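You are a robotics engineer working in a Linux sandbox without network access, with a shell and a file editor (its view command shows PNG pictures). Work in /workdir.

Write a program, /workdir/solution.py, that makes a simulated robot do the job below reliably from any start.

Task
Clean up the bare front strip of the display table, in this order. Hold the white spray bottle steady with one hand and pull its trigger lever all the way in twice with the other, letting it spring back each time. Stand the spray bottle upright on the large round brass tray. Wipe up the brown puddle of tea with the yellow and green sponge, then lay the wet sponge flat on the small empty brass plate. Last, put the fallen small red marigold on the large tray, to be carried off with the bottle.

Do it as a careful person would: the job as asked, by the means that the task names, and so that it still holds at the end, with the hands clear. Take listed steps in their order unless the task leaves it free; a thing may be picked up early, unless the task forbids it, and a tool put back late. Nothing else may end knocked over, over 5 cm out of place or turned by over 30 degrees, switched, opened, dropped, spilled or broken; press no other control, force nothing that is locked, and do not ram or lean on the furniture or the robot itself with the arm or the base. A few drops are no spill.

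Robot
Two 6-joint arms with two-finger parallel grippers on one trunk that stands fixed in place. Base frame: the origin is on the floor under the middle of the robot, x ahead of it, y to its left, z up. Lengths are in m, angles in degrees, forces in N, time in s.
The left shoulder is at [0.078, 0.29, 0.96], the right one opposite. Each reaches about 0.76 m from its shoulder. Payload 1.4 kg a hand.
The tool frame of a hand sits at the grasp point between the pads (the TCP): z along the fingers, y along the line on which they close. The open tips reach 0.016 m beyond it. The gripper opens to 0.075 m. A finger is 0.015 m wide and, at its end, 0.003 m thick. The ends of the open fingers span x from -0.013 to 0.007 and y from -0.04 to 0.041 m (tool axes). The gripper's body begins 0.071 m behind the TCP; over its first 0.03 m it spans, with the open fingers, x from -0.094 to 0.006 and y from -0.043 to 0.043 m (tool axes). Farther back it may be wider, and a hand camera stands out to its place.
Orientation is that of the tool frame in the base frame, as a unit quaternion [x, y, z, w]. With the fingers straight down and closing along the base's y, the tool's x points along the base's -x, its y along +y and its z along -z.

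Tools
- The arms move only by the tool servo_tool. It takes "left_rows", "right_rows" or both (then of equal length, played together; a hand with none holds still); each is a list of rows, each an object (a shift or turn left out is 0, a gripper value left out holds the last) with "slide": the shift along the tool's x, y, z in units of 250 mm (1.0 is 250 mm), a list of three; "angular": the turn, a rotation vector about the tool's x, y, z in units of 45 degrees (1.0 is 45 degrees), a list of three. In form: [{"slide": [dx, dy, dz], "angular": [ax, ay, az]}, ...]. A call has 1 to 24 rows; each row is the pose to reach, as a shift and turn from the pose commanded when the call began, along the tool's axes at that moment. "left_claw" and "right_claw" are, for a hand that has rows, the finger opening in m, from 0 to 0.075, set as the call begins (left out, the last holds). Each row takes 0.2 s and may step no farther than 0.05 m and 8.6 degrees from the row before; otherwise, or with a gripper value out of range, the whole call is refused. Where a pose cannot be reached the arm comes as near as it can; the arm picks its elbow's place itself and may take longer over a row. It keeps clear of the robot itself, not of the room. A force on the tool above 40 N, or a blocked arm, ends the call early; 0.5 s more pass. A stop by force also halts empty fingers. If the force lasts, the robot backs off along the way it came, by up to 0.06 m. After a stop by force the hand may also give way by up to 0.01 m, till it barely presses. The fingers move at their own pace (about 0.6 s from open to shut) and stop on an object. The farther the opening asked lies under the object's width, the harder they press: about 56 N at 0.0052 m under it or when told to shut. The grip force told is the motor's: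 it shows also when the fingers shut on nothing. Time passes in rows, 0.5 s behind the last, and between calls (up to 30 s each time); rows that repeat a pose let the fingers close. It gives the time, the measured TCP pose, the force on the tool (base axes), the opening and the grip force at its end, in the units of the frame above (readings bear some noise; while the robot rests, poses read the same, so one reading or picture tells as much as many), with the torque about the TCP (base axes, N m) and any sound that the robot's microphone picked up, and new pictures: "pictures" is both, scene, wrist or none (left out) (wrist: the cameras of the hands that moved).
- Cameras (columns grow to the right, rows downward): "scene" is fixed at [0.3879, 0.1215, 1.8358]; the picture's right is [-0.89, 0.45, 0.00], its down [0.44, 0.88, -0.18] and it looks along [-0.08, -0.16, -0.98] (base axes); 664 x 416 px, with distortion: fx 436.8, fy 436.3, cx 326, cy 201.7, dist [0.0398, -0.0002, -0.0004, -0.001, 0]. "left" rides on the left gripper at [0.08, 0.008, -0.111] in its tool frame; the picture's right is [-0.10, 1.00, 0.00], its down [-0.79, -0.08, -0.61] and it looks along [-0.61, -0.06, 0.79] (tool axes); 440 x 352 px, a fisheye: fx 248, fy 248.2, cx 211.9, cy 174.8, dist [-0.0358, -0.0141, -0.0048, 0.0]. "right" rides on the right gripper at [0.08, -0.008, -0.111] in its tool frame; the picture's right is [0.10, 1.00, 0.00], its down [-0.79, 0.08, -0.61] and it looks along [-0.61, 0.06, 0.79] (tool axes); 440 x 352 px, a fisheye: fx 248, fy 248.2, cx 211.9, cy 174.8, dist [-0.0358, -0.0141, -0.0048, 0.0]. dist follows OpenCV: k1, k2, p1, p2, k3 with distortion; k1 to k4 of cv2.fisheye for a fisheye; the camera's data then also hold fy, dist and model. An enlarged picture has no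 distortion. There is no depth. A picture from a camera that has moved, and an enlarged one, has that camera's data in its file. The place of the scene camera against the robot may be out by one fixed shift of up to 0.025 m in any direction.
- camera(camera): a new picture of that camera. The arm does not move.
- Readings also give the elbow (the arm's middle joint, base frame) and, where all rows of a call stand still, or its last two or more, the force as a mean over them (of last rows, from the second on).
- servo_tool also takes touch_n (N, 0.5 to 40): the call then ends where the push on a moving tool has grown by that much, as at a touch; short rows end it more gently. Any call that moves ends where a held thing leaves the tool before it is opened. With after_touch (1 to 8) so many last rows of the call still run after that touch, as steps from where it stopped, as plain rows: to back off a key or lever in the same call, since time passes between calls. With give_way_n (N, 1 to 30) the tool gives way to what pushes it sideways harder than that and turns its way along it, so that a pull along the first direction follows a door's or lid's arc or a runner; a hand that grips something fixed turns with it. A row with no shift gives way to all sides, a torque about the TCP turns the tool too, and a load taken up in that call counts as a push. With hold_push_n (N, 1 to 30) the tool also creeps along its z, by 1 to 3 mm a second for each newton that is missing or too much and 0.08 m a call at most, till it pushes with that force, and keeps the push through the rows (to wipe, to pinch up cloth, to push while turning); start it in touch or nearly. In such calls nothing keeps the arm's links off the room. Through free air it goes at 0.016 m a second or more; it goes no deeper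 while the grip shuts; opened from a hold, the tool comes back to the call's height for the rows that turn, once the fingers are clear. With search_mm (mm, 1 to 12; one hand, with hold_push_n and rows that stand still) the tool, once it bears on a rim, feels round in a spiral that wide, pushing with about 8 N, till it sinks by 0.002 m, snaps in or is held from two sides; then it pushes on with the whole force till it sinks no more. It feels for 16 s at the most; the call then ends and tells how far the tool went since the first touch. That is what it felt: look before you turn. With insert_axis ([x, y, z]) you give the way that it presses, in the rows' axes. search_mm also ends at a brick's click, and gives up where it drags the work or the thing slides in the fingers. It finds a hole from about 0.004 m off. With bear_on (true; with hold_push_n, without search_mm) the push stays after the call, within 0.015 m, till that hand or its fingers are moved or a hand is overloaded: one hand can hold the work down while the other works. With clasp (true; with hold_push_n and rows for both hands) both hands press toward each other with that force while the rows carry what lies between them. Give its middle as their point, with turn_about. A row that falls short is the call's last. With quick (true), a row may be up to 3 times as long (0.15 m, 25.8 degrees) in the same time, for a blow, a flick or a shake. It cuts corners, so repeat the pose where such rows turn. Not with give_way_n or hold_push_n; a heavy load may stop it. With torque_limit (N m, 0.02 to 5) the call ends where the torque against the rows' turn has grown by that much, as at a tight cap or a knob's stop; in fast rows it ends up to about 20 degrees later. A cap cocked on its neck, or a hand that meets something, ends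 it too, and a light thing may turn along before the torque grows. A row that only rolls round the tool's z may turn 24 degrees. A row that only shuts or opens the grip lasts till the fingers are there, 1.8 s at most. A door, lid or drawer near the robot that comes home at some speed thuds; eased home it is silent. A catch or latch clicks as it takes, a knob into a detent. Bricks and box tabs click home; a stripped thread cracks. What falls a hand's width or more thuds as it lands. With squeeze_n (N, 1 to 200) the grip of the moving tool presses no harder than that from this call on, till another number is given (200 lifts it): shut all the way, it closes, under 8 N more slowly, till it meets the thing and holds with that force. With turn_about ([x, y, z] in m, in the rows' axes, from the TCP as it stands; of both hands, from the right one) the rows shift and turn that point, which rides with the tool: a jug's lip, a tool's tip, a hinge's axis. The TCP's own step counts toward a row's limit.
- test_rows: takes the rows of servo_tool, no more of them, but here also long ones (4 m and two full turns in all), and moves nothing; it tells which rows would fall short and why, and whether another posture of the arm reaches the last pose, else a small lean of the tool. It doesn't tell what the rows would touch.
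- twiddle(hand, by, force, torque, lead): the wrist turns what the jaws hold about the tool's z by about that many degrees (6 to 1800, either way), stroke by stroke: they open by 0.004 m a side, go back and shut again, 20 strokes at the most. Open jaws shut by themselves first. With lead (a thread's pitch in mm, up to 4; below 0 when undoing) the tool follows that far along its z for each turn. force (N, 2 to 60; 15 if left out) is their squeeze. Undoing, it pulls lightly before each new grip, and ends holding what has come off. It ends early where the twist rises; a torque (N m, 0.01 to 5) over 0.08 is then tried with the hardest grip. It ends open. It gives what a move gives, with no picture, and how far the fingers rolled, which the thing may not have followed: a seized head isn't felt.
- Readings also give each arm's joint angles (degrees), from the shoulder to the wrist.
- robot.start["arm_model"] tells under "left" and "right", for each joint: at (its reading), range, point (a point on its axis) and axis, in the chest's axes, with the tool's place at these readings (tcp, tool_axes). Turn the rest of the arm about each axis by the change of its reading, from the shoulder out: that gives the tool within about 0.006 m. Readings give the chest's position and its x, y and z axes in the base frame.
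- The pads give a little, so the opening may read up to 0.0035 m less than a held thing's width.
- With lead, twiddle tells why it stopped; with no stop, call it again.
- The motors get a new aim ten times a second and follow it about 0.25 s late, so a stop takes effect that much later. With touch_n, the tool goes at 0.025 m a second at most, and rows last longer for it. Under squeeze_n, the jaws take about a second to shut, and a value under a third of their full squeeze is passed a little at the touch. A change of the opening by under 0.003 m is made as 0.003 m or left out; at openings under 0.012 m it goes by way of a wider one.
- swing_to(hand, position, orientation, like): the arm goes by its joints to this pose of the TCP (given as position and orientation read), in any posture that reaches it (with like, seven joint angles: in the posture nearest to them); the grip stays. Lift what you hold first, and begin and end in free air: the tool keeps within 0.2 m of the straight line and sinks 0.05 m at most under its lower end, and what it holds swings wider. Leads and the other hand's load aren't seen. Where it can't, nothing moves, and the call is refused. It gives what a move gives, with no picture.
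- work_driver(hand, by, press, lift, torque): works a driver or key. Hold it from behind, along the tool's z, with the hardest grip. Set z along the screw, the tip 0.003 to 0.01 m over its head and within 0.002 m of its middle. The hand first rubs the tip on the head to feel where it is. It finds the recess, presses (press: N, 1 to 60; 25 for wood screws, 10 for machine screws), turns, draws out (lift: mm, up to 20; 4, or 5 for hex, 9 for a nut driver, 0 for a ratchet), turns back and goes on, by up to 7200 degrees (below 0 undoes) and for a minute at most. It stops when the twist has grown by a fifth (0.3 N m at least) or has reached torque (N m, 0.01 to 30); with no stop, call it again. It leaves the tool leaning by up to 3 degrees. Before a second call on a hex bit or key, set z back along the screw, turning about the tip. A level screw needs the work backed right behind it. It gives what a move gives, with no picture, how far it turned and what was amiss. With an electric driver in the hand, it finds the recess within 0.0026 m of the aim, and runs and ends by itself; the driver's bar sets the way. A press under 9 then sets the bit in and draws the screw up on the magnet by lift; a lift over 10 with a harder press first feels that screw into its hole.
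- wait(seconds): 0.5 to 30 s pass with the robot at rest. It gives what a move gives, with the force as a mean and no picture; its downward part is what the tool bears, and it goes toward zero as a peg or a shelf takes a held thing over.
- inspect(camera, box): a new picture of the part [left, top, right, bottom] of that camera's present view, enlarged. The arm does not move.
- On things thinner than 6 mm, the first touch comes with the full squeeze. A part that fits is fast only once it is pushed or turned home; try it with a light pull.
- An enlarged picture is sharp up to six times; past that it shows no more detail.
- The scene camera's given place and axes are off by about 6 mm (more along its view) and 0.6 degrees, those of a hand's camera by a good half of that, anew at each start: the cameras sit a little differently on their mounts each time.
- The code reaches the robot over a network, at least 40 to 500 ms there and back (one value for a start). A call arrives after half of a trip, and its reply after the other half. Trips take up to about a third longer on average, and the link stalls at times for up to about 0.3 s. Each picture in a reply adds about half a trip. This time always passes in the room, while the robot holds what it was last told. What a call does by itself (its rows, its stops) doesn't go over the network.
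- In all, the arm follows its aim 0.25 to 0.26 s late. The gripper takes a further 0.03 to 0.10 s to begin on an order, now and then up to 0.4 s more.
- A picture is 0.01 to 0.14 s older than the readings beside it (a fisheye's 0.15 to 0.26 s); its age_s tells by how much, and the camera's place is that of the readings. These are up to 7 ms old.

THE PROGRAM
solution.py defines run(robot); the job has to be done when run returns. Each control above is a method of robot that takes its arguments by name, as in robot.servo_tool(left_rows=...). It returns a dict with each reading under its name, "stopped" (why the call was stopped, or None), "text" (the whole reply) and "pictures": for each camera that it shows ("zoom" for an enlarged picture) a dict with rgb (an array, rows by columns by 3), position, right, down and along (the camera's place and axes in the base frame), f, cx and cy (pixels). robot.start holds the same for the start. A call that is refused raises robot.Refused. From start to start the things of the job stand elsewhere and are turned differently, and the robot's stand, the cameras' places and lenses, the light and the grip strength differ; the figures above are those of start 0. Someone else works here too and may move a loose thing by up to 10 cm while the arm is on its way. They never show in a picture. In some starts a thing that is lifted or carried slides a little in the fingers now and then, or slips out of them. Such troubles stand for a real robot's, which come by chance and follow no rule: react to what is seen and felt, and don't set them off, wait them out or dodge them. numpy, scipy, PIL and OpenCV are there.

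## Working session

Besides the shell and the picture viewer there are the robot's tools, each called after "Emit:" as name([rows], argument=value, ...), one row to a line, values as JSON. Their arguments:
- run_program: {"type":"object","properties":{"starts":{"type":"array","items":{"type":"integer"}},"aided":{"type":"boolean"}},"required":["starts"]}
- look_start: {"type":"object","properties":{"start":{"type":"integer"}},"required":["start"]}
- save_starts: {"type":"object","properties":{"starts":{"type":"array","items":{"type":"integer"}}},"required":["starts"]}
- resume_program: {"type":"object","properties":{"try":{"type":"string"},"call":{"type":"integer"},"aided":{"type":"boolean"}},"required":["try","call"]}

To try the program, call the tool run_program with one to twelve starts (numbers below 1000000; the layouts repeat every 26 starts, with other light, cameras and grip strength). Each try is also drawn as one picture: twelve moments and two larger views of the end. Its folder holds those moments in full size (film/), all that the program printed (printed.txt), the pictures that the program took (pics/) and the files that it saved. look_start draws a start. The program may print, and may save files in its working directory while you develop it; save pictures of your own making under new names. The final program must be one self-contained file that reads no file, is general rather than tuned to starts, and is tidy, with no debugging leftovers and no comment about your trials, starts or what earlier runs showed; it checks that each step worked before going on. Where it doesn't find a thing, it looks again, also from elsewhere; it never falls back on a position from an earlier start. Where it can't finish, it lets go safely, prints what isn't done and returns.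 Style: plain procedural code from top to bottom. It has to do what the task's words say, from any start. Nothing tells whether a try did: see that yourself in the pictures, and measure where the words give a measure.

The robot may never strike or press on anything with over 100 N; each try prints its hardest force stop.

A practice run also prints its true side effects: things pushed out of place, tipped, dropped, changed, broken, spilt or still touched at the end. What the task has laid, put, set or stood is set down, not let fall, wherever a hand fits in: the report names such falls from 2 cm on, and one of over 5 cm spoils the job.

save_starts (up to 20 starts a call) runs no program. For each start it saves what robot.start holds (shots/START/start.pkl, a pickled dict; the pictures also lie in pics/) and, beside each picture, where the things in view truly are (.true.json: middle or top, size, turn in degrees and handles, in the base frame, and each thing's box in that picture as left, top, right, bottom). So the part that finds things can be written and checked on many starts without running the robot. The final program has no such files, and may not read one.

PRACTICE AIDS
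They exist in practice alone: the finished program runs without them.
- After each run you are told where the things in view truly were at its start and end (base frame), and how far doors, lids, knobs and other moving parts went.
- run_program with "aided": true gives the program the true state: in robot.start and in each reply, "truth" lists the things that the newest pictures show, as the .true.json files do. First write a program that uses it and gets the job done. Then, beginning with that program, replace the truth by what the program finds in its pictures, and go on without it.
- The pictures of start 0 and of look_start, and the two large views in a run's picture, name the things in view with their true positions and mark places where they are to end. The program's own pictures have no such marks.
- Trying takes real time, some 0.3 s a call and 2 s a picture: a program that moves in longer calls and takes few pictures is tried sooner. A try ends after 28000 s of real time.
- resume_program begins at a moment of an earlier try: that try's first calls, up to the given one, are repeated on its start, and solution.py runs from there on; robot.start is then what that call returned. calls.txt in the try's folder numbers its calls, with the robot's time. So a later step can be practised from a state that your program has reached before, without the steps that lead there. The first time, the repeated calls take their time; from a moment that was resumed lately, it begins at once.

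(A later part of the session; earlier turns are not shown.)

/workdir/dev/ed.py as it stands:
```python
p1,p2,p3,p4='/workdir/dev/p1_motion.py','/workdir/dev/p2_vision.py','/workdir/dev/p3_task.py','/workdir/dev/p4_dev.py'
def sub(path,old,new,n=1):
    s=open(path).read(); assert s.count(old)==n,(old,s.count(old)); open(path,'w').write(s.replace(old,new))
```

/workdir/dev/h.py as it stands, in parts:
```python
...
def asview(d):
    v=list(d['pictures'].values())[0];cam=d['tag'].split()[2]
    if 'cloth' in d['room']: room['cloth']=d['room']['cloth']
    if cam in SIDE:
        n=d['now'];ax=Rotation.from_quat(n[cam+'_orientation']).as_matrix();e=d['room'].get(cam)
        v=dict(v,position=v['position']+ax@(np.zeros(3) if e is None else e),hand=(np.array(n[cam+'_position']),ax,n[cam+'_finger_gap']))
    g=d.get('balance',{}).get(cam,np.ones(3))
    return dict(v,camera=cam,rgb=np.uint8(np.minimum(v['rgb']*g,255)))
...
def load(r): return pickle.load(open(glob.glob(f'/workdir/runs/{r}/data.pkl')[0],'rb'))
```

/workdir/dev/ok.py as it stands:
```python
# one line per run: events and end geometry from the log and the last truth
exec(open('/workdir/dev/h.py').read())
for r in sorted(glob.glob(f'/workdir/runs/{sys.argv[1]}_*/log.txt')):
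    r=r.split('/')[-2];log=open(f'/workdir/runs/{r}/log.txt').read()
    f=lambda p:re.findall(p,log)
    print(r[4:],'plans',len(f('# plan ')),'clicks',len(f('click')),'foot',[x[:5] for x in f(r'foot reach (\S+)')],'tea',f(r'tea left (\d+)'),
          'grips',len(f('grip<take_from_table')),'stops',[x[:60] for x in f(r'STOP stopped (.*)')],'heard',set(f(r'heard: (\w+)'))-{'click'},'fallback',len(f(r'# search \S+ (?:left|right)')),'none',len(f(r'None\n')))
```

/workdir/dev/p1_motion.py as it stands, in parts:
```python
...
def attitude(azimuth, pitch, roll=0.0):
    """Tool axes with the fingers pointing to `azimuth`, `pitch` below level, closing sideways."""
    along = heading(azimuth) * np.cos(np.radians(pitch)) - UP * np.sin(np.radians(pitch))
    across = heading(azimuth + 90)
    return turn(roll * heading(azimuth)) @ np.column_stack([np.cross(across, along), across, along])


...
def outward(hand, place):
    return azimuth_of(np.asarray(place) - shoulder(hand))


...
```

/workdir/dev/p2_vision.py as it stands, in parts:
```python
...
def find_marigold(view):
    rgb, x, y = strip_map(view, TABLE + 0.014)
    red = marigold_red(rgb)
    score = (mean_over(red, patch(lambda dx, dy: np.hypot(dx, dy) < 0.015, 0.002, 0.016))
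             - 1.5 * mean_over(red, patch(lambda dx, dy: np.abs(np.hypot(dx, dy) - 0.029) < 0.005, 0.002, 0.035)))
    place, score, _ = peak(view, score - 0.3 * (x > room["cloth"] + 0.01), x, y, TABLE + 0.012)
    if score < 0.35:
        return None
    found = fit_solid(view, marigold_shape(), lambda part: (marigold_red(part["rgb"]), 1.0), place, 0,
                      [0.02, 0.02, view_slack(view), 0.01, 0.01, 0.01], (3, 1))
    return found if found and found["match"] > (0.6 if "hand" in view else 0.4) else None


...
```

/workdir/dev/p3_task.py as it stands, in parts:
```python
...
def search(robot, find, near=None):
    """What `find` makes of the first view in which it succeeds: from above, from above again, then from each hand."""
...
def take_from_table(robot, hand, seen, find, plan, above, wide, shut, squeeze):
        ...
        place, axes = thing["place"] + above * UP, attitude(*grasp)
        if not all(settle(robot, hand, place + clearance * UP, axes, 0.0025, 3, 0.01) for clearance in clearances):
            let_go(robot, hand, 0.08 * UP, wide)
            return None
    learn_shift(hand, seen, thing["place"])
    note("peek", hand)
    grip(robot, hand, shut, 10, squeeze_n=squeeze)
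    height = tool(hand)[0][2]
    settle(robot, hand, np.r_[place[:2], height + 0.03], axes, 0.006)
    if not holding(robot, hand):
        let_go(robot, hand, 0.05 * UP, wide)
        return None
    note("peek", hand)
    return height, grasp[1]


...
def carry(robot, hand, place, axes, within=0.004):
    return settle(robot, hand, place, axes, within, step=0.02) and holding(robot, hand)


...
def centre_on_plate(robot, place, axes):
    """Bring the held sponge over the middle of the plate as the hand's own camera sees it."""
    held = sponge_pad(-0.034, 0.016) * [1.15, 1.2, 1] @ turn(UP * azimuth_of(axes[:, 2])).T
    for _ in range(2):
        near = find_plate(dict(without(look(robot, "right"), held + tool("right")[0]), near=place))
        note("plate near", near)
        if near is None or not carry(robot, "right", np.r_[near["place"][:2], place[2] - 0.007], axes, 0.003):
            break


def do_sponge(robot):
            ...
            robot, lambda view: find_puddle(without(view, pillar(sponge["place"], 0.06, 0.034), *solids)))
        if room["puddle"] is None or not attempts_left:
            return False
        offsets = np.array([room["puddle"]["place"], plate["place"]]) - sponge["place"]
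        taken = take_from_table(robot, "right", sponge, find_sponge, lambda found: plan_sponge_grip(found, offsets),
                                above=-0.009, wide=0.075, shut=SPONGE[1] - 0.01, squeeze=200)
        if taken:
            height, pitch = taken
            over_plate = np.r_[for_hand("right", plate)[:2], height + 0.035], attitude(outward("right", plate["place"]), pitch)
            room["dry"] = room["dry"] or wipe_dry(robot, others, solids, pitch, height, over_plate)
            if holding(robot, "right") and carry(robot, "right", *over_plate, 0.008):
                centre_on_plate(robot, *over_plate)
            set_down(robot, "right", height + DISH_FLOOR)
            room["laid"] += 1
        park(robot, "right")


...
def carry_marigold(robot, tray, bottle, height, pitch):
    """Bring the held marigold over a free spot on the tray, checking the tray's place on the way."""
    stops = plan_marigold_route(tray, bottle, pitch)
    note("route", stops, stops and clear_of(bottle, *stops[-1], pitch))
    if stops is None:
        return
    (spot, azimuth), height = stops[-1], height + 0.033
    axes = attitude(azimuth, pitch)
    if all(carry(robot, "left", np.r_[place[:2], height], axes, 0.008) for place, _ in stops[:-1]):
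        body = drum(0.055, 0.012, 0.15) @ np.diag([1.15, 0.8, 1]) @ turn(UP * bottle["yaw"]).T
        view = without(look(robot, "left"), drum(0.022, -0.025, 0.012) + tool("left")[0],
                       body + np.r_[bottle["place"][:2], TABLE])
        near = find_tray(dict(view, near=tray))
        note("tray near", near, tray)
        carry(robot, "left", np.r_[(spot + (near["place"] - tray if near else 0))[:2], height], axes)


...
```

```bash
cd /workdir && python3 dev/ok.py 030; cat runs/030_start168/printed.txt; grep -n "red m" runs/030_start168/log.txt | head -1; awk '/T:red/{f=1} f' runs/030_start168/log.txt | cut -c1-210 | head -90
```

```text
start155 plans 2 clicks 2 foot ['0.061', '0.061'] tea ['0'] grips 2 stops [] heard set() fallback 0 none 0
start161 plans 1 clicks 2 foot ['0.061', '0.060'] tea ['0'] grips 2 stops [] heard set() fallback 0 none 0
start162 plans 1 clicks 2 foot ['0.061', '0.060'] tea ['0'] grips 2 stops [] heard set() fallback 0 none 0
start163 plans 2 clicks 2 foot ['0.062', '0.062'] tea ['0'] grips 2 stops [] heard set() fallback 0 none 0
start164 plans 1 clicks 2 foot ['0.083', '0.083'] tea ['0'] grips 2 stops [] heard set() fallback 0 none 0
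start166 plans 2 clicks 2 foot ['0.062', '0.062'] tea ['0'] grips 2 stops [] heard set() fallback 0 none 1
start167 plans 1 clicks 2 foot ['0.061', '0.060'] tea ['0'] grips 2 stops [] heard set() fallback 0 none 1
start168 plans 1 clicks 2 foot ['0.076', '0.076'] tea ['0'] grips 3 stops ['in row 4 (left hand): the held thing left the tool; the comm'] heard set() fallback 0 none 2
The whole job is done.
137:112 look<search camera scene T:red m [0.499, 0.018, 0.762] y-162.0 t0 z0.75
112 look<search camera scene T:red m [0.499, 0.018, 0.762] y-162.0 t0 z0.75
   # search find_tray scene {place=[0.4318 0.2645 0.77  ] yaw=-3.034e-05 lean=[ 0. -0.] match=0.8251}
113 look<search camera scene T:red m [0.499, 0.018, 0.762] y-162.0 t0 z0.75
114 look<find_bottle camera scene T:red m [0.499, 0.018, 0.762] y-162.0 t0 z0.75
   # candidate {place=[0.4337 0.2943 0.969 ] yaw=324.7 lean=[-0.  0.] match=(0.7853 0.9451)}
   # search <lambda> scene {place=[0.4337 0.2943 0.969 ] yaw=324.7 lean=[-0.  0.] match=(0.7853 0.9451)}
116 look<search camera scene T:red m [0.499, 0.018, 0.762] y-162.0 t0 z0.75
   # search find_marigold scene {place=[0.4993 0.0165 0.762 ] yaw=-2.737e-06 lean=[-0. -0.] match=0.8648}
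117 fold_to<reach l n24 at [0.4874 0.0494 0.9196] err [-2.2  5.8  4.7] sag [-2  6  5] az -30.6 p 50.1 r 0.3 F [-5.1, 2.4, 0.9] gap 0.056 0.1
118 fold_to<reach l n3 at [0.4939 0.0456 0.8468] err [ 6.4 -4.2  7.1] sag [ 4  2 12] az -30.6 p 49.2 r 0.3 F [-0.2, -0.2, 1.9] gap 0.056 0.0
119 look<take_from_table camera left T:red m [0.499, 0.018, 0.762] y-162.0 t0 z0.75
   # near {place=[0.5086 0.0237 0.7477] yaw=-8.548e-06 lean=[0. 0.] match=0.8999}
120 settle<<genexpr> l n6 at [0.5052 0.0281 0.7883] err [-4.2  4.6 -7.6] sag [1 6 4] az -31.4 p 51.2 r 0.1 F [-4.8, 3.3, 1.5] gap 0.056 0.1
121 settle<<genexpr> l n1 at [0.5088 0.0244 0.792 ] err [ 0.2  0.8 -3.6] sag [1 7 1] az -31.6 p 50.3 r -0.1 F [-5.8, 4.2, 0.0] gap 0.056 0.1
122 settle<<genexpr> l n1 at [0.5093 0.0229 0.7937] err [ 0.7 -0.7 -1.9] sag [ 2  6 -1] az -31.7 p 50.0 r 0.1 F [1.4, 0.3, -3.2] gap 0.056 0.0
123 look<take_from_table camera left T:red m [0.499, 0.018, 0.762] y-162.0 t0 z0.75
   # near {place=[0.5127 0.0131 0.7496] yaw=2.246e-06 lean=[ 0. -0.] match=0.839}
124 settle<<genexpr> l n2 at [0.5145 0.0121 0.7931] err [ 1.8 -1.1  7.6] sag [4 5 6] az -32.3 p 49.1 r 0.0 F [-0.6, 1.5, 1.2] gap 0.056 0.0
125 settle<<genexpr> l n1 at [0.5131 0.0127 0.7859] err [ 0.4 -0.4  0.3] sag [4 5 7] az -32.3 p 49.9 r -0.2 F [-1.8, 1.3, 1.0] gap 0.056 0.1
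126 settle<<genexpr> l n2 at [0.513  0.0131 0.7722] err [ 0.2  0.  -0.4] sag [4 5 6] az -32.5 p 50.3 r -0.1 F [-3.6, 2.1, 3.4] gap 0.056 0.0
127 settle<<genexpr> l n2 at [0.517  0.0107 0.7625] err [ 4.3 -2.4  4.9] sag [ 9  3 11] az -32.3 p 49.1 r 0.0 F [0.2, -1.4, 2.6] gap 0.056 0.1
128 settle<<genexpr> l n1 at [0.5154 0.0115 0.7596] err [ 2.6 -1.5  2.1] sag [11  1 13] az -32.3 p 49.3 r 0.1 F [-4.0, 3.2, 3.9] gap 0.056 0.1
129 settle<<genexpr> l n1 at [0.5152 0.0114 0.7597] err [ 2.5 -1.6  2.2] sag [14  0 15] az -32.3 p 49.3 r 0.1 F [2.4, -0.9, 3.1] gap 0.056 0.0
   # shift left [ 0.0133 -0.0034 -0.    ]
130 note<take_from_table camera left T:red m [0.499, 0.018, 0.762] y-162.0 t0 z0.75
131 grip<take_from_table l n10 at [0.5144 0.0119 0.7589] err [-0.8  0.5 -0.8] sag [13  0 14] az -32.3 p 49.6 r 0.1 F [-0.4, 1.2, 2.6] gap 0.024 5.4
132 settle<take_from_table l n3 at [0.5045 0.0187 0.7726] err [ -7.1   5.2 -16.2] sag [ 5  6 -2] az -32.4 p 52.0 r 0.1 F [3.6, -1.6, -1.5] gap 0.024 5.5
133 settle<take_from_table l n2 at [0.5083 0.0155 0.7825] err [-4.3  2.5 -6.4] sag [ 0  8 -8] az -32.5 p 51.4 r -0.1 F [1.0, -0.3, -1.9] gap 0.024 5.8
134 settle<take_from_table l n1 at [0.512  0.0132 0.7904] err [-0.8  0.2  1.6] sag [ 0  8 -7] az -32.4 p 50.3 r -0.1 F [1.1, -0.9, -4.1] gap 0.024 5.3
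135 note<take_from_table camera left T:red m [0.497, 0.019, 0.793] y-162.0 t1 z0.78
   # route (([0.3919 0.1453 0.77  ] 60) ([0.4219 0.1972 0.77  ] 60)) 0.03507
136 settle<carry l n16 at [0.3945 0.1396 0.8026] err [ 3.2 -5.   6. ] sag [2 3 4] az 59.5 p 48.3 r -0.5 F [0.0, 0.1, -0.2] gap 0.024 5.1
137 settle<carry l n1 at [0.3939 0.1431 0.7941] err [ 2.  -2.2  2.2] sag [4 0 6] az 60.1 p 49.6 r -0.7 F [1.2, -1.8, 1.2] gap 0.024 5.0
138 look<carry_marigold camera left T:red m [0.385, 0.13, 0.789] y-67.0 t6 z0.774
   # tray near None [0.4451 0.2611 0.77  ]
139 settle<carry l n4 at [0.4204 0.1964 0.7842] err [-1.6 -0.8 -8.3] sag [ 3  0 -2] az 60.2 p 50.3 r 1.1 F [-0.5, -0.3, 0.5] gap 0.0 12.2 STOP stopped in row 4 (left hand): the held thing left the tool; the com
140 note<set_down camera scene T:red m [0.393, 0.124, 0.763] y22.0 t57 z0.739
141 grip<let_go l n5 at [0.4204 0.1965 0.7843] err [0.  0.1 0.1] sag [0 0 0] az 60.3 p 50.2 r 1.2 F [-0.3, 0.0, -0.2] gap 0.0556 0.0
142 let_go<set_down l n5 at [0.4078 0.1816 0.8623] err [-3.6  2.1 -5.1] sag [-3  2 -5] az 60.3 p 50.4 r 2.1 F [0.6, 0.7, -2.0] gap 0.0556 0.1
143 fold_to<park l n24 at [0.1724 0.4725 1.0696] err [-1.8 -3.8 -0.4] sag [-2 -4  0] az 57.5 p 60.5 r -1.0 F [0.2, -2.8, -4.3] gap 0.0556 0.2
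144 fold_to<park l n1 at [0.1482 0.4874 1.0679] err [ 1.3  1.  -1.2] sag [-1 -3 -2] az 65.0 p 60.9 r -1.0 F [-1.9, -0.1, -2.8] gap 0.0556 0.1
145 look<search camera scene T:red m [0.393, 0.124, 0.763] y22.0 t57 z0.739
   # search find_tray scene {place=[0.4317 0.2645 0.77  ] yaw=2.852e-05 lean=[ 0. -0.] match=0.8242}
146 look<search camera scene T:red m [0.393, 0.124, 0.763] y22.0 t57 z0.739
147 look<find_bottle camera scene T:red m [0.393, 0.124, 0.763] y22.0 t57 z0.739
   # candidate {place=[0.4337 0.2942 0.969 ] yaw=324.7 lean=[-0.  0.] match=(0.7848 0.9454)}
   # search <lambda> scene {place=[0.4337 0.2942 0.969 ] yaw=324.7 lean=[-0.  0.] match=(0.7848 0.9454)}
149 look<search camera scene T:red m [0.393, 0.124, 0.763] y22.0 t57 z0.739
   # search find_marigold scene {place=[0.3925 0.1239 0.762 ] yaw=4.381e-06 lean=[-0. -0.] match=0.6124}
150 fold_to<reach l n24 at [0.2975 0.1161 1.01  ] err [-0.3  2.6 -3.8] sag [ 0  3 -4] az 16.0 p 68.0 r 4.3 F [-4.6, 3.6, -4.3] gap 0.0556 0.1
151 fold_to<reach l n10 at [0.3937 0.096  0.838 ] err [ 1.1 -1.9  6.4] sag [2 2 3] az 62.5 p 49.6 r -0.4 F [0.8, -1.1, 1.6] gap 0.0556 0.0
152 look<take_from_table camera left T:red m [0.393, 0.124, 0.763] y22.0 t57 z0.739
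   # near {place=[0.3996 0.1361 0.768 ] yaw=1.419e-05 lean=[0. 0.] match=0.788}
153 settle<<genexpr> l n15 at [0.3994 0.1395 0.808 ] err [-0.5  3.4 -8.2] sag [ 1  6 -5] az -25.4 p 50.9 r 1.7 F [2.4, -1.9, -2.2] gap 0.0556 0.0
154 settle<<genexpr> l n1 at [0.4014 0.1366 0.8167] err [1.8 0.7 0.8] sag [ 3  6 -4] az -26.2 p 49.6 r -0.1 F [2.3, -2.8, -1.7] gap 0.0556 0.0
155 look<take_from_table camera left T:red m [0.393, 0.124, 0.763] y22.0 t57 z0.739
   # near None
156 fold_to<park l n21 at [0.1458 0.4863 1.0679] err [-2.9 -4.  -2.1] sag [-3 -4 -2] az 65.0 p 61.1 r -0.1 F [-0.1, -2.0, -2.7] gap 0.0556 0.1
157 look<search camera scene T:red m [0.393, 0.124, 0.763] y22.0 t57 z0.739
   # search find_tray scene {place=[0.4317 0.2645 0.77  ] yaw=7.513e-06 lean=[ 0. -0.] match=0.8243}
158 look<search camera scene T:red m [0.393, 0.124, 0.763] y22.0 t57 z0.739
159 look<find_bottle camera scene T:red m [0.393, 0.124, 0.763] y22.0 t57 z0.739
   # candidate {place=[0.4337 0.2942 0.969 ] yaw=324.7 lean=[-0.  0.] match=(0.7849 0.9456)}
   # search <lambda> scene {place=[0.4337 0.2942 0.969 ] yaw=324.7 lean=[-0.  0.] match=(0.7849 0.9456)}
161 look<search camera scene T:red m [0.393, 0.124, 0.763] y22.0 t57 z0.739
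   # search find_marigold scene {place=[0.3923 0.1238 0.762 ] yaw=1.179e-05 lean=[-0. -0.] match=0.6145}
162 fold_to<reach l n24 at [0.297  0.1193 1.0111] err [-0.7  5.8 -2.6] sag [-1  6 -3] az 16.0 p 67.9 r 4.2 F [-4.1, 3.8, -3.9] gap 0.0556 0.1
163 fold_to<reach l n10 at [0.3952 0.0992 0.8369] err [ 2.7 -1.6  3.9] sag [3 5 2] az 62.4 p 49.4 r -0.5 F [0.0, -1.2, 2.1] gap 0.0556 0.1
164 look<take_from_table camera left T:red m [0.393, 0.124, 0.763] y22.0 t57 z0.739
   # near {place=[0.399  0.1356 0.7682] yaw=-2.984e-06 lean=[0. 0.] match=0.8006}
165 settle<<genexpr> l n15 at [0.3986 0.1384 0.8115] err [-0.7  2.7 -5. ] sag [ 3  8 -3] az -25.4 p 51.1 r 1.6 F [0.4, -1.6, -1.9] gap 0.0556 0.1
166 settle<<genexpr> l n1 at [0.3987 0.1352 0.8166] err [-0.3 -0.3  0.4] sag [ 3  8 -3] az -26.1 p 50.0 r 0.3 F [2.1, -2.5, -2.2] gap 0.0556 0.0
167 look<take_from_table camera left T:red m [0.393, 0.124, 0.763] y22.0 t57 z0.739
   # near None
168 fold_to<park l n21 at [0.147  0.4895 1.0628] err [-1.7 -0.8 -7.2] sag [-2 -1 -7] az 64.9 p 61.0 r -0.3 F [1.1, -0.5, -0.7] gap 0.0556 0.0
169 look<search camera scene T:red m [0.393, 0.124, 0.763] y22.0 t57 z0.739
   # search find_tray scene {place=[0.4317 0.2645 0.77  ] yaw=8.626e-06 lean=[ 0. -0.] match=0.825}
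170 look<search camera scene T:red m [0.393, 0.124, 0.763] y22.0 t57 z0.739
171 look<find_bottle camera scene T:red m [0.393, 0.124, 0.763] y22.0 t57 z0.739
   # candidate {place=[0.4337 0.2943 0.969 ] yaw=324.7 lean=[-0.  0.] match=(0.7857 0.9453)}
   # search <lambda> scene {place=[0.4337 0.2943 0.969 ] yaw=324.7 lean=[-0.  0.] match=(0.7857 0.9453)}
173 look<search camera scene T:red m [0.393, 0.124, 0.763] y22.0 t57 z0.739
   # search find_marigold scene {place=[0.3925 0.1238 0.762 ] yaw=7.614e-06 lean=[-0. -0.] match=0.6122}
174 fold_to<reach l n24 at [0.2984 0.119  1.015 ] err [0.6 5.5 1.2] sag [1 6 1] az 16.1 p 68.2 r 3.8 F [-2.8, 3.9, -2.8] gap 0.0556 0.0
175 fold_to<reach l n10 at [0.3974 0.0964 0.8413] err [ 3.6 -2.6  4.3] sag [5 3 6] az 62.8 p 50.1 r -0.9 F [-0.6, -0.3, 1.7] gap 0.0556 0.0
176 look<take_from_table camera left T:red m [0.393, 0.124, 0.763] y22.0 t57 z0.739
   # near {place=[0.3982 0.1344 0.7692] yaw=9.368e-06 lean=[0. 0.] match=0.8026}
177 settle<<genexpr> l n5 at [0.394  0.1373 0.8086] err [-4.4  3.2 -8.3] sag [ 1  6 -2] az 63.8 p 49.5 r 1.1 F [-0.1, 0.2, -0.5] gap 0.0556 0.1
178 settle<<genexpr> l n2 at [0.3982 0.1369 0.8154] err [-0.   2.6 -1.8] sag [ 1  8 -4] az 63.8 p 49.6 r 0.5 F [1.6, -3.2, -2.6] gap 0.0556 0.1
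179 settle<<genexpr> l n1 at [0.3989 0.1354 0.8188] err [0.7 1.1 1.6] sag [ 2  9 -3] az 63.7 p 49.9 r 0.0 F [0.8, -1.0, -0.9] gap 0.0556 0.1
```

View /workdir/runs/030_start168/film.png

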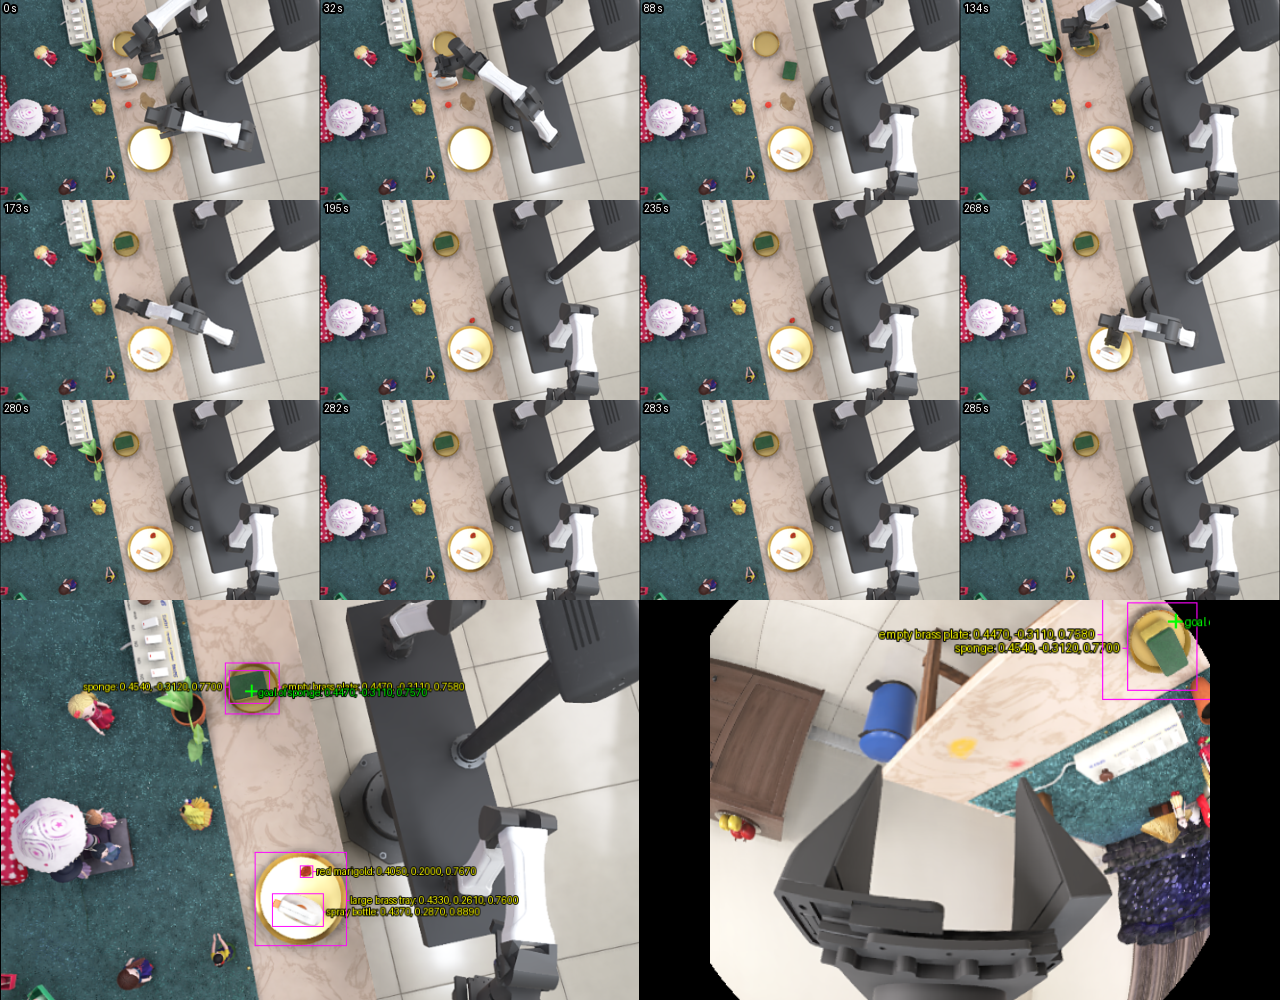

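```bash
cd /workdir && tail -42 runs/030_start168/log.txt | cut -c1-200; python3 - <<'EOF'
import json,glob,collections
c=collections.Counter()
for f in glob.glob('/workdir/shots/*/pics/*.true.json'):
    for t in json.load(open(f))['things']: c[t['name']]+=1
print(c)
EOF
grep -h "T:red" runs/0[2-3]*/log.txt | awk '{print $(NF-1)}' | sort | uniq -c | sort -k1 -n -r | head -30
```

```text
188 settle<take_from_table l n1 at [0.3961 0.134  0.8007] err [-1.  -0.1  0.5] sag [ 1  9 -3] az 63.9 p 50.2 r 0.1 F [-1.0, 1.8, -2.7] gap 0.022 5.2
189 note<take_from_table camera left T:red m [0.391, 0.125, 0.793] y28.0 t54 z0.768
   # route (([0.3831 0.1591 0.77  ] 60) ([0.4131 0.2111 0.77  ] 60)) 0.03509
190 settle<carry l n2 at [0.386  0.1539 0.8062] err [ 2.9 -5.2  2.3] sag [4 4 0] az 60.1 p 50.1 r -0.7 F [5.4, -5.0, -1.8] gap 0.022 4.8
191 look<carry_marigold camera left T:red m [0.379, 0.145, 0.8] y24.0 t53 z0.774
   # tray near None [0.4364 0.275  0.77  ]
192 settle<carry l n4 at [0.4124 0.2127 0.8045] err [-0.5  1.5  0.7] sag [3 6 1] az 60.0 p 50.0 r -0.1 F [3.2, -3.5, -1.2] gap 0.022 5.4
193 settle<set_down l n3 at [0.4157 0.2118 0.7869] err [ 3.3 -1.1  6.1] sag [6 5 7] az 60.0 p 49.9 r -1.0 F [-2.6, 2.2, 2.0] gap 0.022 5.4
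194 settle<set_down l n1 at [0.4124 0.2123 0.7807] err [-0.1 -0.4 -0.1] sag [6 4 7] az 59.8 p 50.0 r -0.2 F [0.3, 0.2, 2.7] gap 0.022 5.2
195 set_down<do_marigold l n2 at [0.4128 0.2123 0.7716] err [ 0.3 -0.4 -0.2] sag [7 4 7] az 59.8 p 49.9 r -0.4 F [-0.8, 1.1, 3.0] gap 0.022 5.2
196 note<set_down camera scene T:red m [0.408, 0.204, 0.768] y23.0 t53 z0.742
197 grip<let_go l n5 at [0.4197 0.2098 0.7734] err [ 6.9 -2.5  1.8] sag [14  2  9] az 59.9 p 49.6 r -2.0 F [-0.9, 1.3, 2.4] gap 0.056 0.0
198 let_go<set_down l n5 at [0.3979 0.1993 0.8442] err [ -8.4   5.4 -11.8] sag [ 2  8 -4] az 59.9 p 50.0 r 1.2 F [-0.6, 0.9, -2.2] gap 0.056 0.1
199 fold_to<park l n24 at [0.172  0.4719 1.0703] err [-1.7 -4.6  0.3] sag [-2 -5  0] az 57.5 p 60.5 r -0.9 F [-0.1, -2.0, -3.0] gap 0.056 0.1
200 fold_to<park l n1 at [0.1473 0.4865 1.0684] err [ 0.4  0.9 -1.5] sag [-1 -4 -2] az 65.0 p 61.2 r -0.8 F [0.3, -2.0, -2.9] gap 0.056 0.0
201 look<search camera scene T:red m [0.405, 0.2, 0.767] y28.0 t57 z0.743
   # search find_tray scene {place=[0.4316 0.2649 0.77  ] yaw=-3.423e-06 lean=[ 0. -0.] match=0.8244}
202 look<search camera scene T:red m [0.405, 0.2, 0.767] y28.0 t57 z0.743
203 look<find_bottle camera scene T:red m [0.405, 0.2, 0.767] y28.0 t57 z0.743
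   # candidate {place=[0.4336 0.2944 0.969 ] yaw=324.6 lean=[-0.  0.] match=(0.7857 0.9449)}
   # search <lambda> scene {place=[0.4336 0.2944 0.969 ] yaw=324.6 lean=[-0.  0.] match=(0.7857 0.9449)}
205 look<search camera scene T:red m [0.405, 0.2, 0.767] y28.0 t57 z0.743
   # search find_marigold scene {place=[0.4044 0.2017 0.762 ] yaw=-1.03e-05 lean=[-0. -0.] match=0.4279}
206 look<search camera scene T:spray [0.437, 0.287, 0.889] y144.0 t0 z0.754
207 look<find_bottle camera scene T:spray [0.437, 0.287, 0.889] y144.0 t0 z0.754
   # candidate {place=[0.4336 0.2944 0.969 ] yaw=324.6 lean=[-0.  0.] match=(0.7858 0.9449)}
   # search <lambda> scene {place=[0.4336 0.2944 0.969 ] yaw=324.6 lean=[-0.  0.] match=(0.7858 0.9449)}
209 look<search camera scene T:spray [0.437, 0.287, 0.889] y144.0 t0 z0.754
   # search find_tray scene {place=[0.4316 0.2649 0.77  ] yaw=-2.293e-06 lean=[ 0. -0.] match=0.825}
   # foot reach 0.076
210 look<search camera scene T:spong [0.454, -0.312, 0.77] yNone tNone z0
   # search find_sponge scene {place=[ 0.4546 -0.3223  0.782 ] yaw=1.122 lean=[0. 0.] match=0.9402}
211 look<search camera scene T:spong [0.454, -0.312, 0.77] yNone tNone z0
   # search find_plate scene {place=[ 0.446  -0.3187  0.766 ] yaw=-7.987e-07 lean=[-0. -0.] match=0.8534}
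212 look<search camera scene T:red m [0.405, 0.2, 0.767] y28.0 t57 z0.743
   # search find_tray scene {place=[0.4316 0.2649 0.77  ] yaw=-3.008e-06 lean=[ 0. -0.] match=0.8254}
213 look<search camera scene T:red m [0.405, 0.2, 0.767] y28.0 t57 z0.743
214 look<find_bottle camera scene T:red m [0.405, 0.2, 0.767] y28.0 t57 z0.743
   # candidate {place=[0.4336 0.2944 0.969 ] yaw=324.6 lean=[-0.  0.] match=(0.7861 0.945)}
   # search <lambda> scene {place=[0.4336 0.2944 0.969 ] yaw=324.6 lean=[-0.  0.] match=(0.7861 0.945)}
216 look<search camera scene T:red m [0.405, 0.2, 0.767] y28.0 t57 z0.743
   # search find_marigold scene {place=[0.4045 0.2017 0.762 ] yaw=-1.504e-05 lean=[-0. -0.] match=0.4311}
Counter({'spray bottle': 120, 'large brass tray': 120, 'sponge': 120, 'empty brass plate': 120, 'red marigold': 120, 'spray bottle trigger': 114, 'yellow sari doll': 45, 'clay dancer figurine': 27, 'carousel switch': 27, 'umbrella switch': 27, 'lights switch': 27, 'swing switch': 21, 'small potted plant': 15, 'speed dial': 6})
   1110 t0
     54 t1
     33 t2
     31 t3
     28 t57
     20 t4
     12 t5
      7 t180
      6 t6
      5 t7
      2 t53
      1 t9
      1 t54
      1 t16
      1 t13
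      1 t11
```

```bash
cd /workdir && cat dev/pics.py; python3 - <<'EOF'
exec(open('/workdir/dev/h.py').read())
for d in load('030_start168'):
    if int(d['tag'].split()[0])>128: print(d['tag'],end='; ')
EOF
```

```text
# usage: pics.py COLS H run:regex[:max] ...
exec(open('/workdir/dev/h.py').read())
items=[]
for a in sys.argv[3:]:
    r,pat,*m=a.split(':')
    L=[d for d in load(r) if re.search(pat,d['tag'])][:int(m[0]) if m else 99]
    items+=[(r[9:]+' '+d['tag'],asview(d)['rgb']) for d in L]
sheet(items,int(sys.argv[1]),int(sys.argv[2]))
130 camera left take_from_table; 135 camera left take_from_table; 138 camera left carry_marigold; 140 camera scene set_down; 145 camera scene search; 146 camera scene search; 147 camera scene find_bottle; 148 inspect scene find_bottle; 149 camera scene search; 152 camera left take_from_table; 155 camera left take_from_table; 157 camera scene search; 158 camera scene search; 159 camera scene find_bottle; 160 inspect scene find_bottle; 161 camera scene search; 164 camera left take_from_table; 167 camera left take_from_table; 169 camera scene search; 170 camera scene search; 171 camera scene find_bottle; 172 inspect scene find_bottle; 173 camera scene search; 176 camera left take_from_table; 180 camera left take_from_table; 185 camera left take_from_table; 189 camera left take_from_table; 191 camera left carry_marigold; 196 camera scene set_down; 201 camera scene search; 202 camera scene search; 203 camera scene find_bottle; 204 inspect scene find_bottle; 205 camera scene search; 206 camera scene search; 207 camera scene find_bottle; 208 inspect scene find_bottle; 209 camera scene search; 210 camera scene search; 211 camera scene search; 212 camera scene search; 213 camera scene search; 214 camera scene find_bottle; 215 inspect scene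 find_bottle; 216 camera scene search; 
```

```bash
cd /workdir && python3 dev/pics.py 4 300 '030_start168:^(130|135|138|152|155|180|185|189) '; grep -l "T:red.* t180" runs/*/log.txt; grep -c "carry.*held thing left" runs/0[123]*/log.txt | grep -v ":0"; for f in $(grep -l "T:red" runs/0[23]*/log.txt); do echo -n "$(grep 'T:red' $f | tail -1 | awk '{print $(NF-1)}') "; done
```

```text
runs/024_start131/log.txt
runs/018_start106/log.txt:1
runs/022_start116/log.txt:1
runs/026_start146/log.txt:1
runs/029_start152/log.txt:1
runs/030_start168/log.txt:1
t0 t0 t0 t0 t0 t0 t0 t0 t0 t0 t0 t0 t0 t0 t0 t0 t0 t0 t0 t0 t0 t0 t0 t0 t0 t180 t0 t0 t0 t0 t0 t0 t0 t0 t0 t0 t0 t0 t0 t0 t0 t0 t0 t0 t0 t0 t0 t0 t0 t0 t0 t0 t0 t0 t0 t0 t0 t0 t0 t0 t0 t0 t0 t57 
```

View /workdir/dev/v.png

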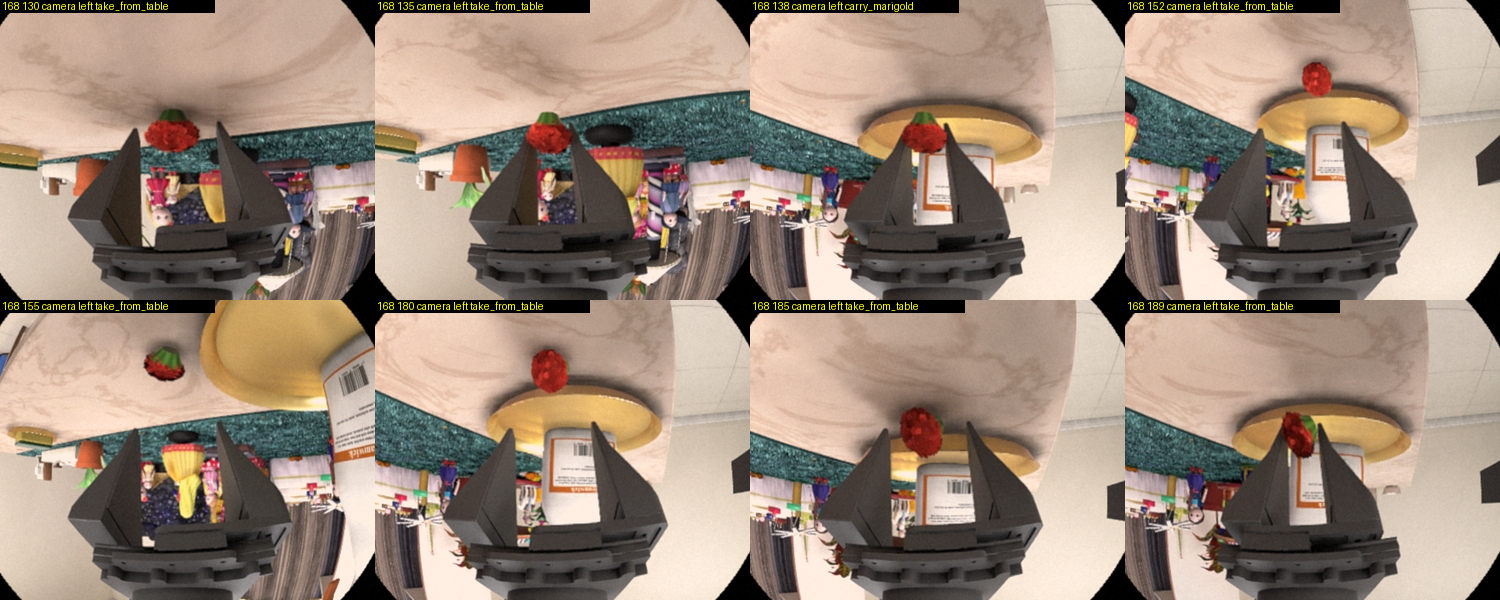

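```bash
cd /workdir && python3 - <<'EOF'
import re,glob,numpy as np
out=[]
for f in sorted(glob.glob('/workdir/runs/0[23]*/log.txt')):
    L=open(f).read().splitlines()
    for i,l in enumerate(L):
        m=re.search(r'look<carry_marigold.* t(\d+) z(\S+)',l)
        if m:
            nxt=[x for x in L[i+1:i+4] if 'settle<carry' in x]
            e=float(re.search(r'err \[(.*?)\]',nxt[0])[1].split()[2]) if nxt else 0
            out.append((f[14:26],float(m[2]),e))
z=np.array([o[1:] for o in out]);print(len(z),np.percentile(z,[0,5,25,50,75,95,100],axis=0).T)
print([o for o in out if o[1]+o[2]/1000<0.772])
EOF
awk '/T:red/{f=1} f' runs/024_start131/log.txt | grep -v "^   #" | cut -c1-170 | sed -n 5,34p
```

```text
64 [[  0.774    0.777    0.783    0.7855   0.788    0.7927   0.799 ]
 [-12.8     -9.31    -6.325   -0.2      1.825    5.495    6.8   ]]
[('026_start142', 0.777, -8.1), ('030_start168', 0.774, -8.3)]
127 fold_to<reach l n24 at [0.4975 0.0827 0.8428] err [4.4 1.5 7.2] sag [4 1 7] az -26.6 p 49.3 r 0.2 F [1.1, 0.1, 2.9] gap 0.0566 0.1
128 fold_to<reach l n1 at [0.4974 0.0826 0.8423] err [-0.  -0.1  0.1] sag [4 1 7] az -26.5 p 49.4 r 0.2 F [-0.4, 1.0, 1.7] gap 0.0566 0.1
129 look<take_from_table camera left T:red m [0.513, 0.09, 0.762] y-176.0 t0 z0.75
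130 settle<<genexpr> l n4 at [0.5163 0.0815 0.809 ] err [-4.7  1.7 -4.7] sag [0 3 3] az -25.7 p 50.7 r -0.0 F [-5.9, 2.6, 1.5] gap 0.0566 0.1
131 settle<<genexpr> l n1 at [0.5223 0.079  0.8144] err [ 1.6 -0.7  1. ] sag [2 2 4] az -25.6 p 49.7 r 0.0 F [0.7, -0.2, 0.1] gap 0.0566 0.1
132 look<take_from_table camera left T:red m [0.513, 0.09, 0.762] y-176.0 t0 z0.75
133 settle<<genexpr> l n2 at [0.5232 0.081  0.8072] err [ 3.8 -2.3  4.5] sag [6 0 8] az -25.1 p 49.5 r 0.0 F [3.1, -1.9, 0.6] gap 0.0566 0.0
134 settle<<genexpr> l n1 at [0.5185 0.0837 0.8008] err [-0.9  0.5 -1.8] sag [5 1 7] az -25.1 p 50.2 r -0.0 F [0.6, -1.1, 1.7] gap 0.0566 0.1
135 settle<<genexpr> l n2 at [0.5194 0.0834 0.7907] err [-0.   0.1  1. ] sag [5 1 8] az -25.1 p 50.1 r 0.0 F [0.0, -0.8, 1.6] gap 0.0566 0.0
136 settle<<genexpr> l n2 at [0.5199 0.0831 0.7751] err [ 0.5 -0.2  0.4] sag [5 0 8] az -25.3 p 50.0 r 0.0 F [-0.8, -1.5, 1.9] gap 0.0566 0.1
137 note<take_from_table camera left T:red m [0.513, 0.09, 0.762] y-176.0 t0 z0.75
138 grip<take_from_table l n10 at [0.5192 0.0834 0.7734] err [-0.7  0.3 -1.7] sag [5 1 6] az -25.5 p 49.7 r 0.1 F [-0.4, 0.9, 1.9] gap 0.0235 5.7
139 settle<take_from_table l n3 at [0.5132 0.0855 0.7895] err [ -5.8   2.3 -13.9] sag [-1  3 -8] az -25.5 p 51.6 r -0.1 F [-0.6, 0.9, -2.3] gap 0.0235 5.5
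140 settle<take_from_table l n2 at [0.5176 0.0835 0.8013] err [-1.9  0.4 -2. ] sag [ -3   3 -10] az -25.2 p 50.4 r -0.1 F [-0.7, 0.7, -2.8] gap 0.0235 5.7
141 note<take_from_table camera left T:red m [0.511, 0.091, 0.789] y-177.0 t1 z0.777
142 settle<carry l n19 at [0.3246 0.3761 0.8175] err [11.  -4.3  3.1] sag [ 7 -2  1] az -0.2 p 48.6 r 0.2 F [3.4, -0.8, -3.0] gap 0.0235 5.7 | left hand out of reach, app
143 settle<carry l n1 at [0.3246 0.3761 0.8175] err [10.  -5.3 11.1] sag [17 -7 12] az -0.2 p 48.6 r 0.2 F [3.8, -0.2, -2.7] gap 0.0235 5.6 | left hand out of reach, appr
144 settle<carry l n1 at [0.3245 0.3761 0.8175] err [ 9.6 -5.4 11.3] sag [ 27 -12  24] az -0.2 p 48.6 r 0.2 F [2.9, 0.5, -2.4] gap 0.0235 5.0 | left hand out of reach, ap
145 settle<carry l n2 at [0.3371 0.3669 0.831 ] err [-4.3 -0.6 -2.9] sag [ 21 -13  21] az -0.4 p 49.0 r -0.2 F [-0.3, 1.5, -2.4] gap 0.0235 5.2
146 settle<set_down l n6 at [0.3443 0.3687 0.7912] err [5.3 1.6 7.3] sag [ 29 -12  29] az -0.4 p 48.1 r 0.3 F [-1.2, 0.4, 3.8] gap 0.0235 5.5
147 settle<set_down l n2 at [0.3554 0.3603 0.803 ] err [-6.8 -0.3 -8.3] sag [ 21 -12  21] az -0.4 p 49.1 r -0.1 F [0.1, 1.8, -2.1] gap 0.0235 5.4
148 set_down<do_marigold l n7 at [0.3541 0.3652 0.7875] err [15.8 -2.1 13.2] sag [ 38 -14  34] az -0.8 p 46.3 r -0.4 F [0.4, -0.9, 5.3] gap 0.0235 5.2
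149 note<set_down camera scene T:red m [0.348, 0.361, 0.779] y-155.0 t16 z0.762
150 grip<let_go l n5 at [0.3554 0.3643 0.7882] err [ 1.3 -0.9  0.7] sag [ 39 -15  35] az -0.9 p 45.9 r -0.5 F [0.1, -0.2, -1.7] gap 0.0554 0.1
151 let_go<set_down l n5 at [0.3168 0.3677 0.8571] err [-11.3   2.7 -11.5] sag [ 20 -12  21] az -0.3 p 49.1 r -0.0 F [3.7, 0.9, -3.2] gap 0.0554 0.0
152 fold_to<park l n12 at [0.1512 0.4892 1.0692] err [ 2.5 -1.1 -0.8] sag [ 2 -1 -1] az 64.6 p 59.9 r -0.4 F [0.0, -2.7, -6.0] gap 0.0554 0.2
153 look<search camera scene T:red m [0.39, 0.365, 0.766] y-15.0 t180 z0.754
154 look<search camera scene T:red m [0.39, 0.365, 0.766] y-15.0 t180 z0.754
155 look<find_bottle camera scene T:red m [0.39, 0.365, 0.766] y-15.0 t180 z0.754
157 look<search camera scene T:red m [0.39, 0.365, 0.766] y-15.0 t180 z0.754
```

```bash
cd /workdir && python3 - <<'EOF'
exec(open('/workdir/dev/ed.py').read())
sub(p3,'np.r_[place[:2], height + 0.03], axes, 0.006)','np.r_[place[:2], height + 0.04], axes, 0.006)')
sub(p3,'stops[-1], height + 0.033','stops[-1], height + 0.046')
sub(p3,'[:2], height + 0.035], attitude(outward("right"','[:2], height + 0.04], attitude(outward("right"')
sub(p3,'place[2] - 0.007], axes, 0.003)','place[2] - 0.01], axes, 0.003)')
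sub(p2,'found["match"] > (0.6 if "hand" in view else 0.4) else','found["match"] > 0.33 else')
EOF
cat > dev/t32.py <<'EOF'
exec(open('/workdir/dev/h.py').read())
for d in load('030_start168'):
    k=int(d['tag'].split()[0])
    if k in (152,155,164,167,176,180):
        v=asview(d);f=find_marigold(dict(v,near=np.array([0.3996,0.136,0.768])));print(k,f)
    if k in (149,205):
        print(k,find_marigold(asview(d)))
for d in load('024_start131'):
    if int(d['tag'].split()[0]) in (157,): print(d['tag'],find_marigold(asview(d)))
EOF
python3 dev/t32.py; grep -h "tray near" runs/0[23]*/log.txt | grep -c None;  grep -h "tray near" runs/0[23]*/log.txt | wc -l; grep -h "plate near" runs/0[23]*/log.txt | grep -c None;  grep -h "plate near" runs/0[23]*/log.txt | wc -l; python3 dev/pics.py 4 300 '030_start168:^(138|191) ' '030_start167:carry_mari' '030_start166:carry_mari'  '030_start164:carry_mari' '030_start163:carry_mari' '030_start162:carry_mari' '030_start161:carry_mari'; grep "None" runs/030_start16[67]/log.txt | grep -v "T:"
```

```text
149 {'place': array([0.39, 0.12, 0.76]), 'yaw': np.float64(4.381349190155383e-06), 'lean': array([-0., -0.,  0.]), 'match': np.float32(0.61239606)}
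152 {'place': array([0.4 , 0.14, 0.77]), 'yaw': np.float64(1.4189107295410176e-05), 'lean': array([0., 0., 0.]), 'match': np.float32(0.787984)}
155 {'place': array([0.45, 0.1 , 0.72]), 'yaw': np.float64(5.470876737189231e-06), 'lean': array([ 0., -0.,  0.]), 'match': np.float32(0.5014756)}
164 {'place': array([0.4 , 0.14, 0.77]), 'yaw': np.float64(-2.983739064655689e-06), 'lean': array([0., 0., 0.]), 'match': np.float32(0.8005787)}
167 {'place': array([0.45, 0.1 , 0.72]), 'yaw': np.float64(-3.115820862190918e-06), 'lean': array([ 0., -0.,  0.]), 'match': np.float32(0.49888474)}
176 {'place': array([0.4 , 0.13, 0.77]), 'yaw': np.float64(9.36808577554016e-06), 'lean': array([0., 0., 0.]), 'match': np.float32(0.8026038)}
180 {'place': array([0.4 , 0.13, 0.76]), 'yaw': np.float64(-7.888121860079485e-06), 'lean': array([0., 0., 0.]), 'match': np.float32(0.78210324)}
205 {'place': array([0.4 , 0.2 , 0.76]), 'yaw': np.float64(-1.029894883406481e-05), 'lean': array([-0., -0.,  0.]), 'match': np.float32(0.42793036)}
157 camera scene search None
27
64
1
127
runs/030_start166/log.txt:   # plate near None
runs/030_start167/log.txt:   # near None
```

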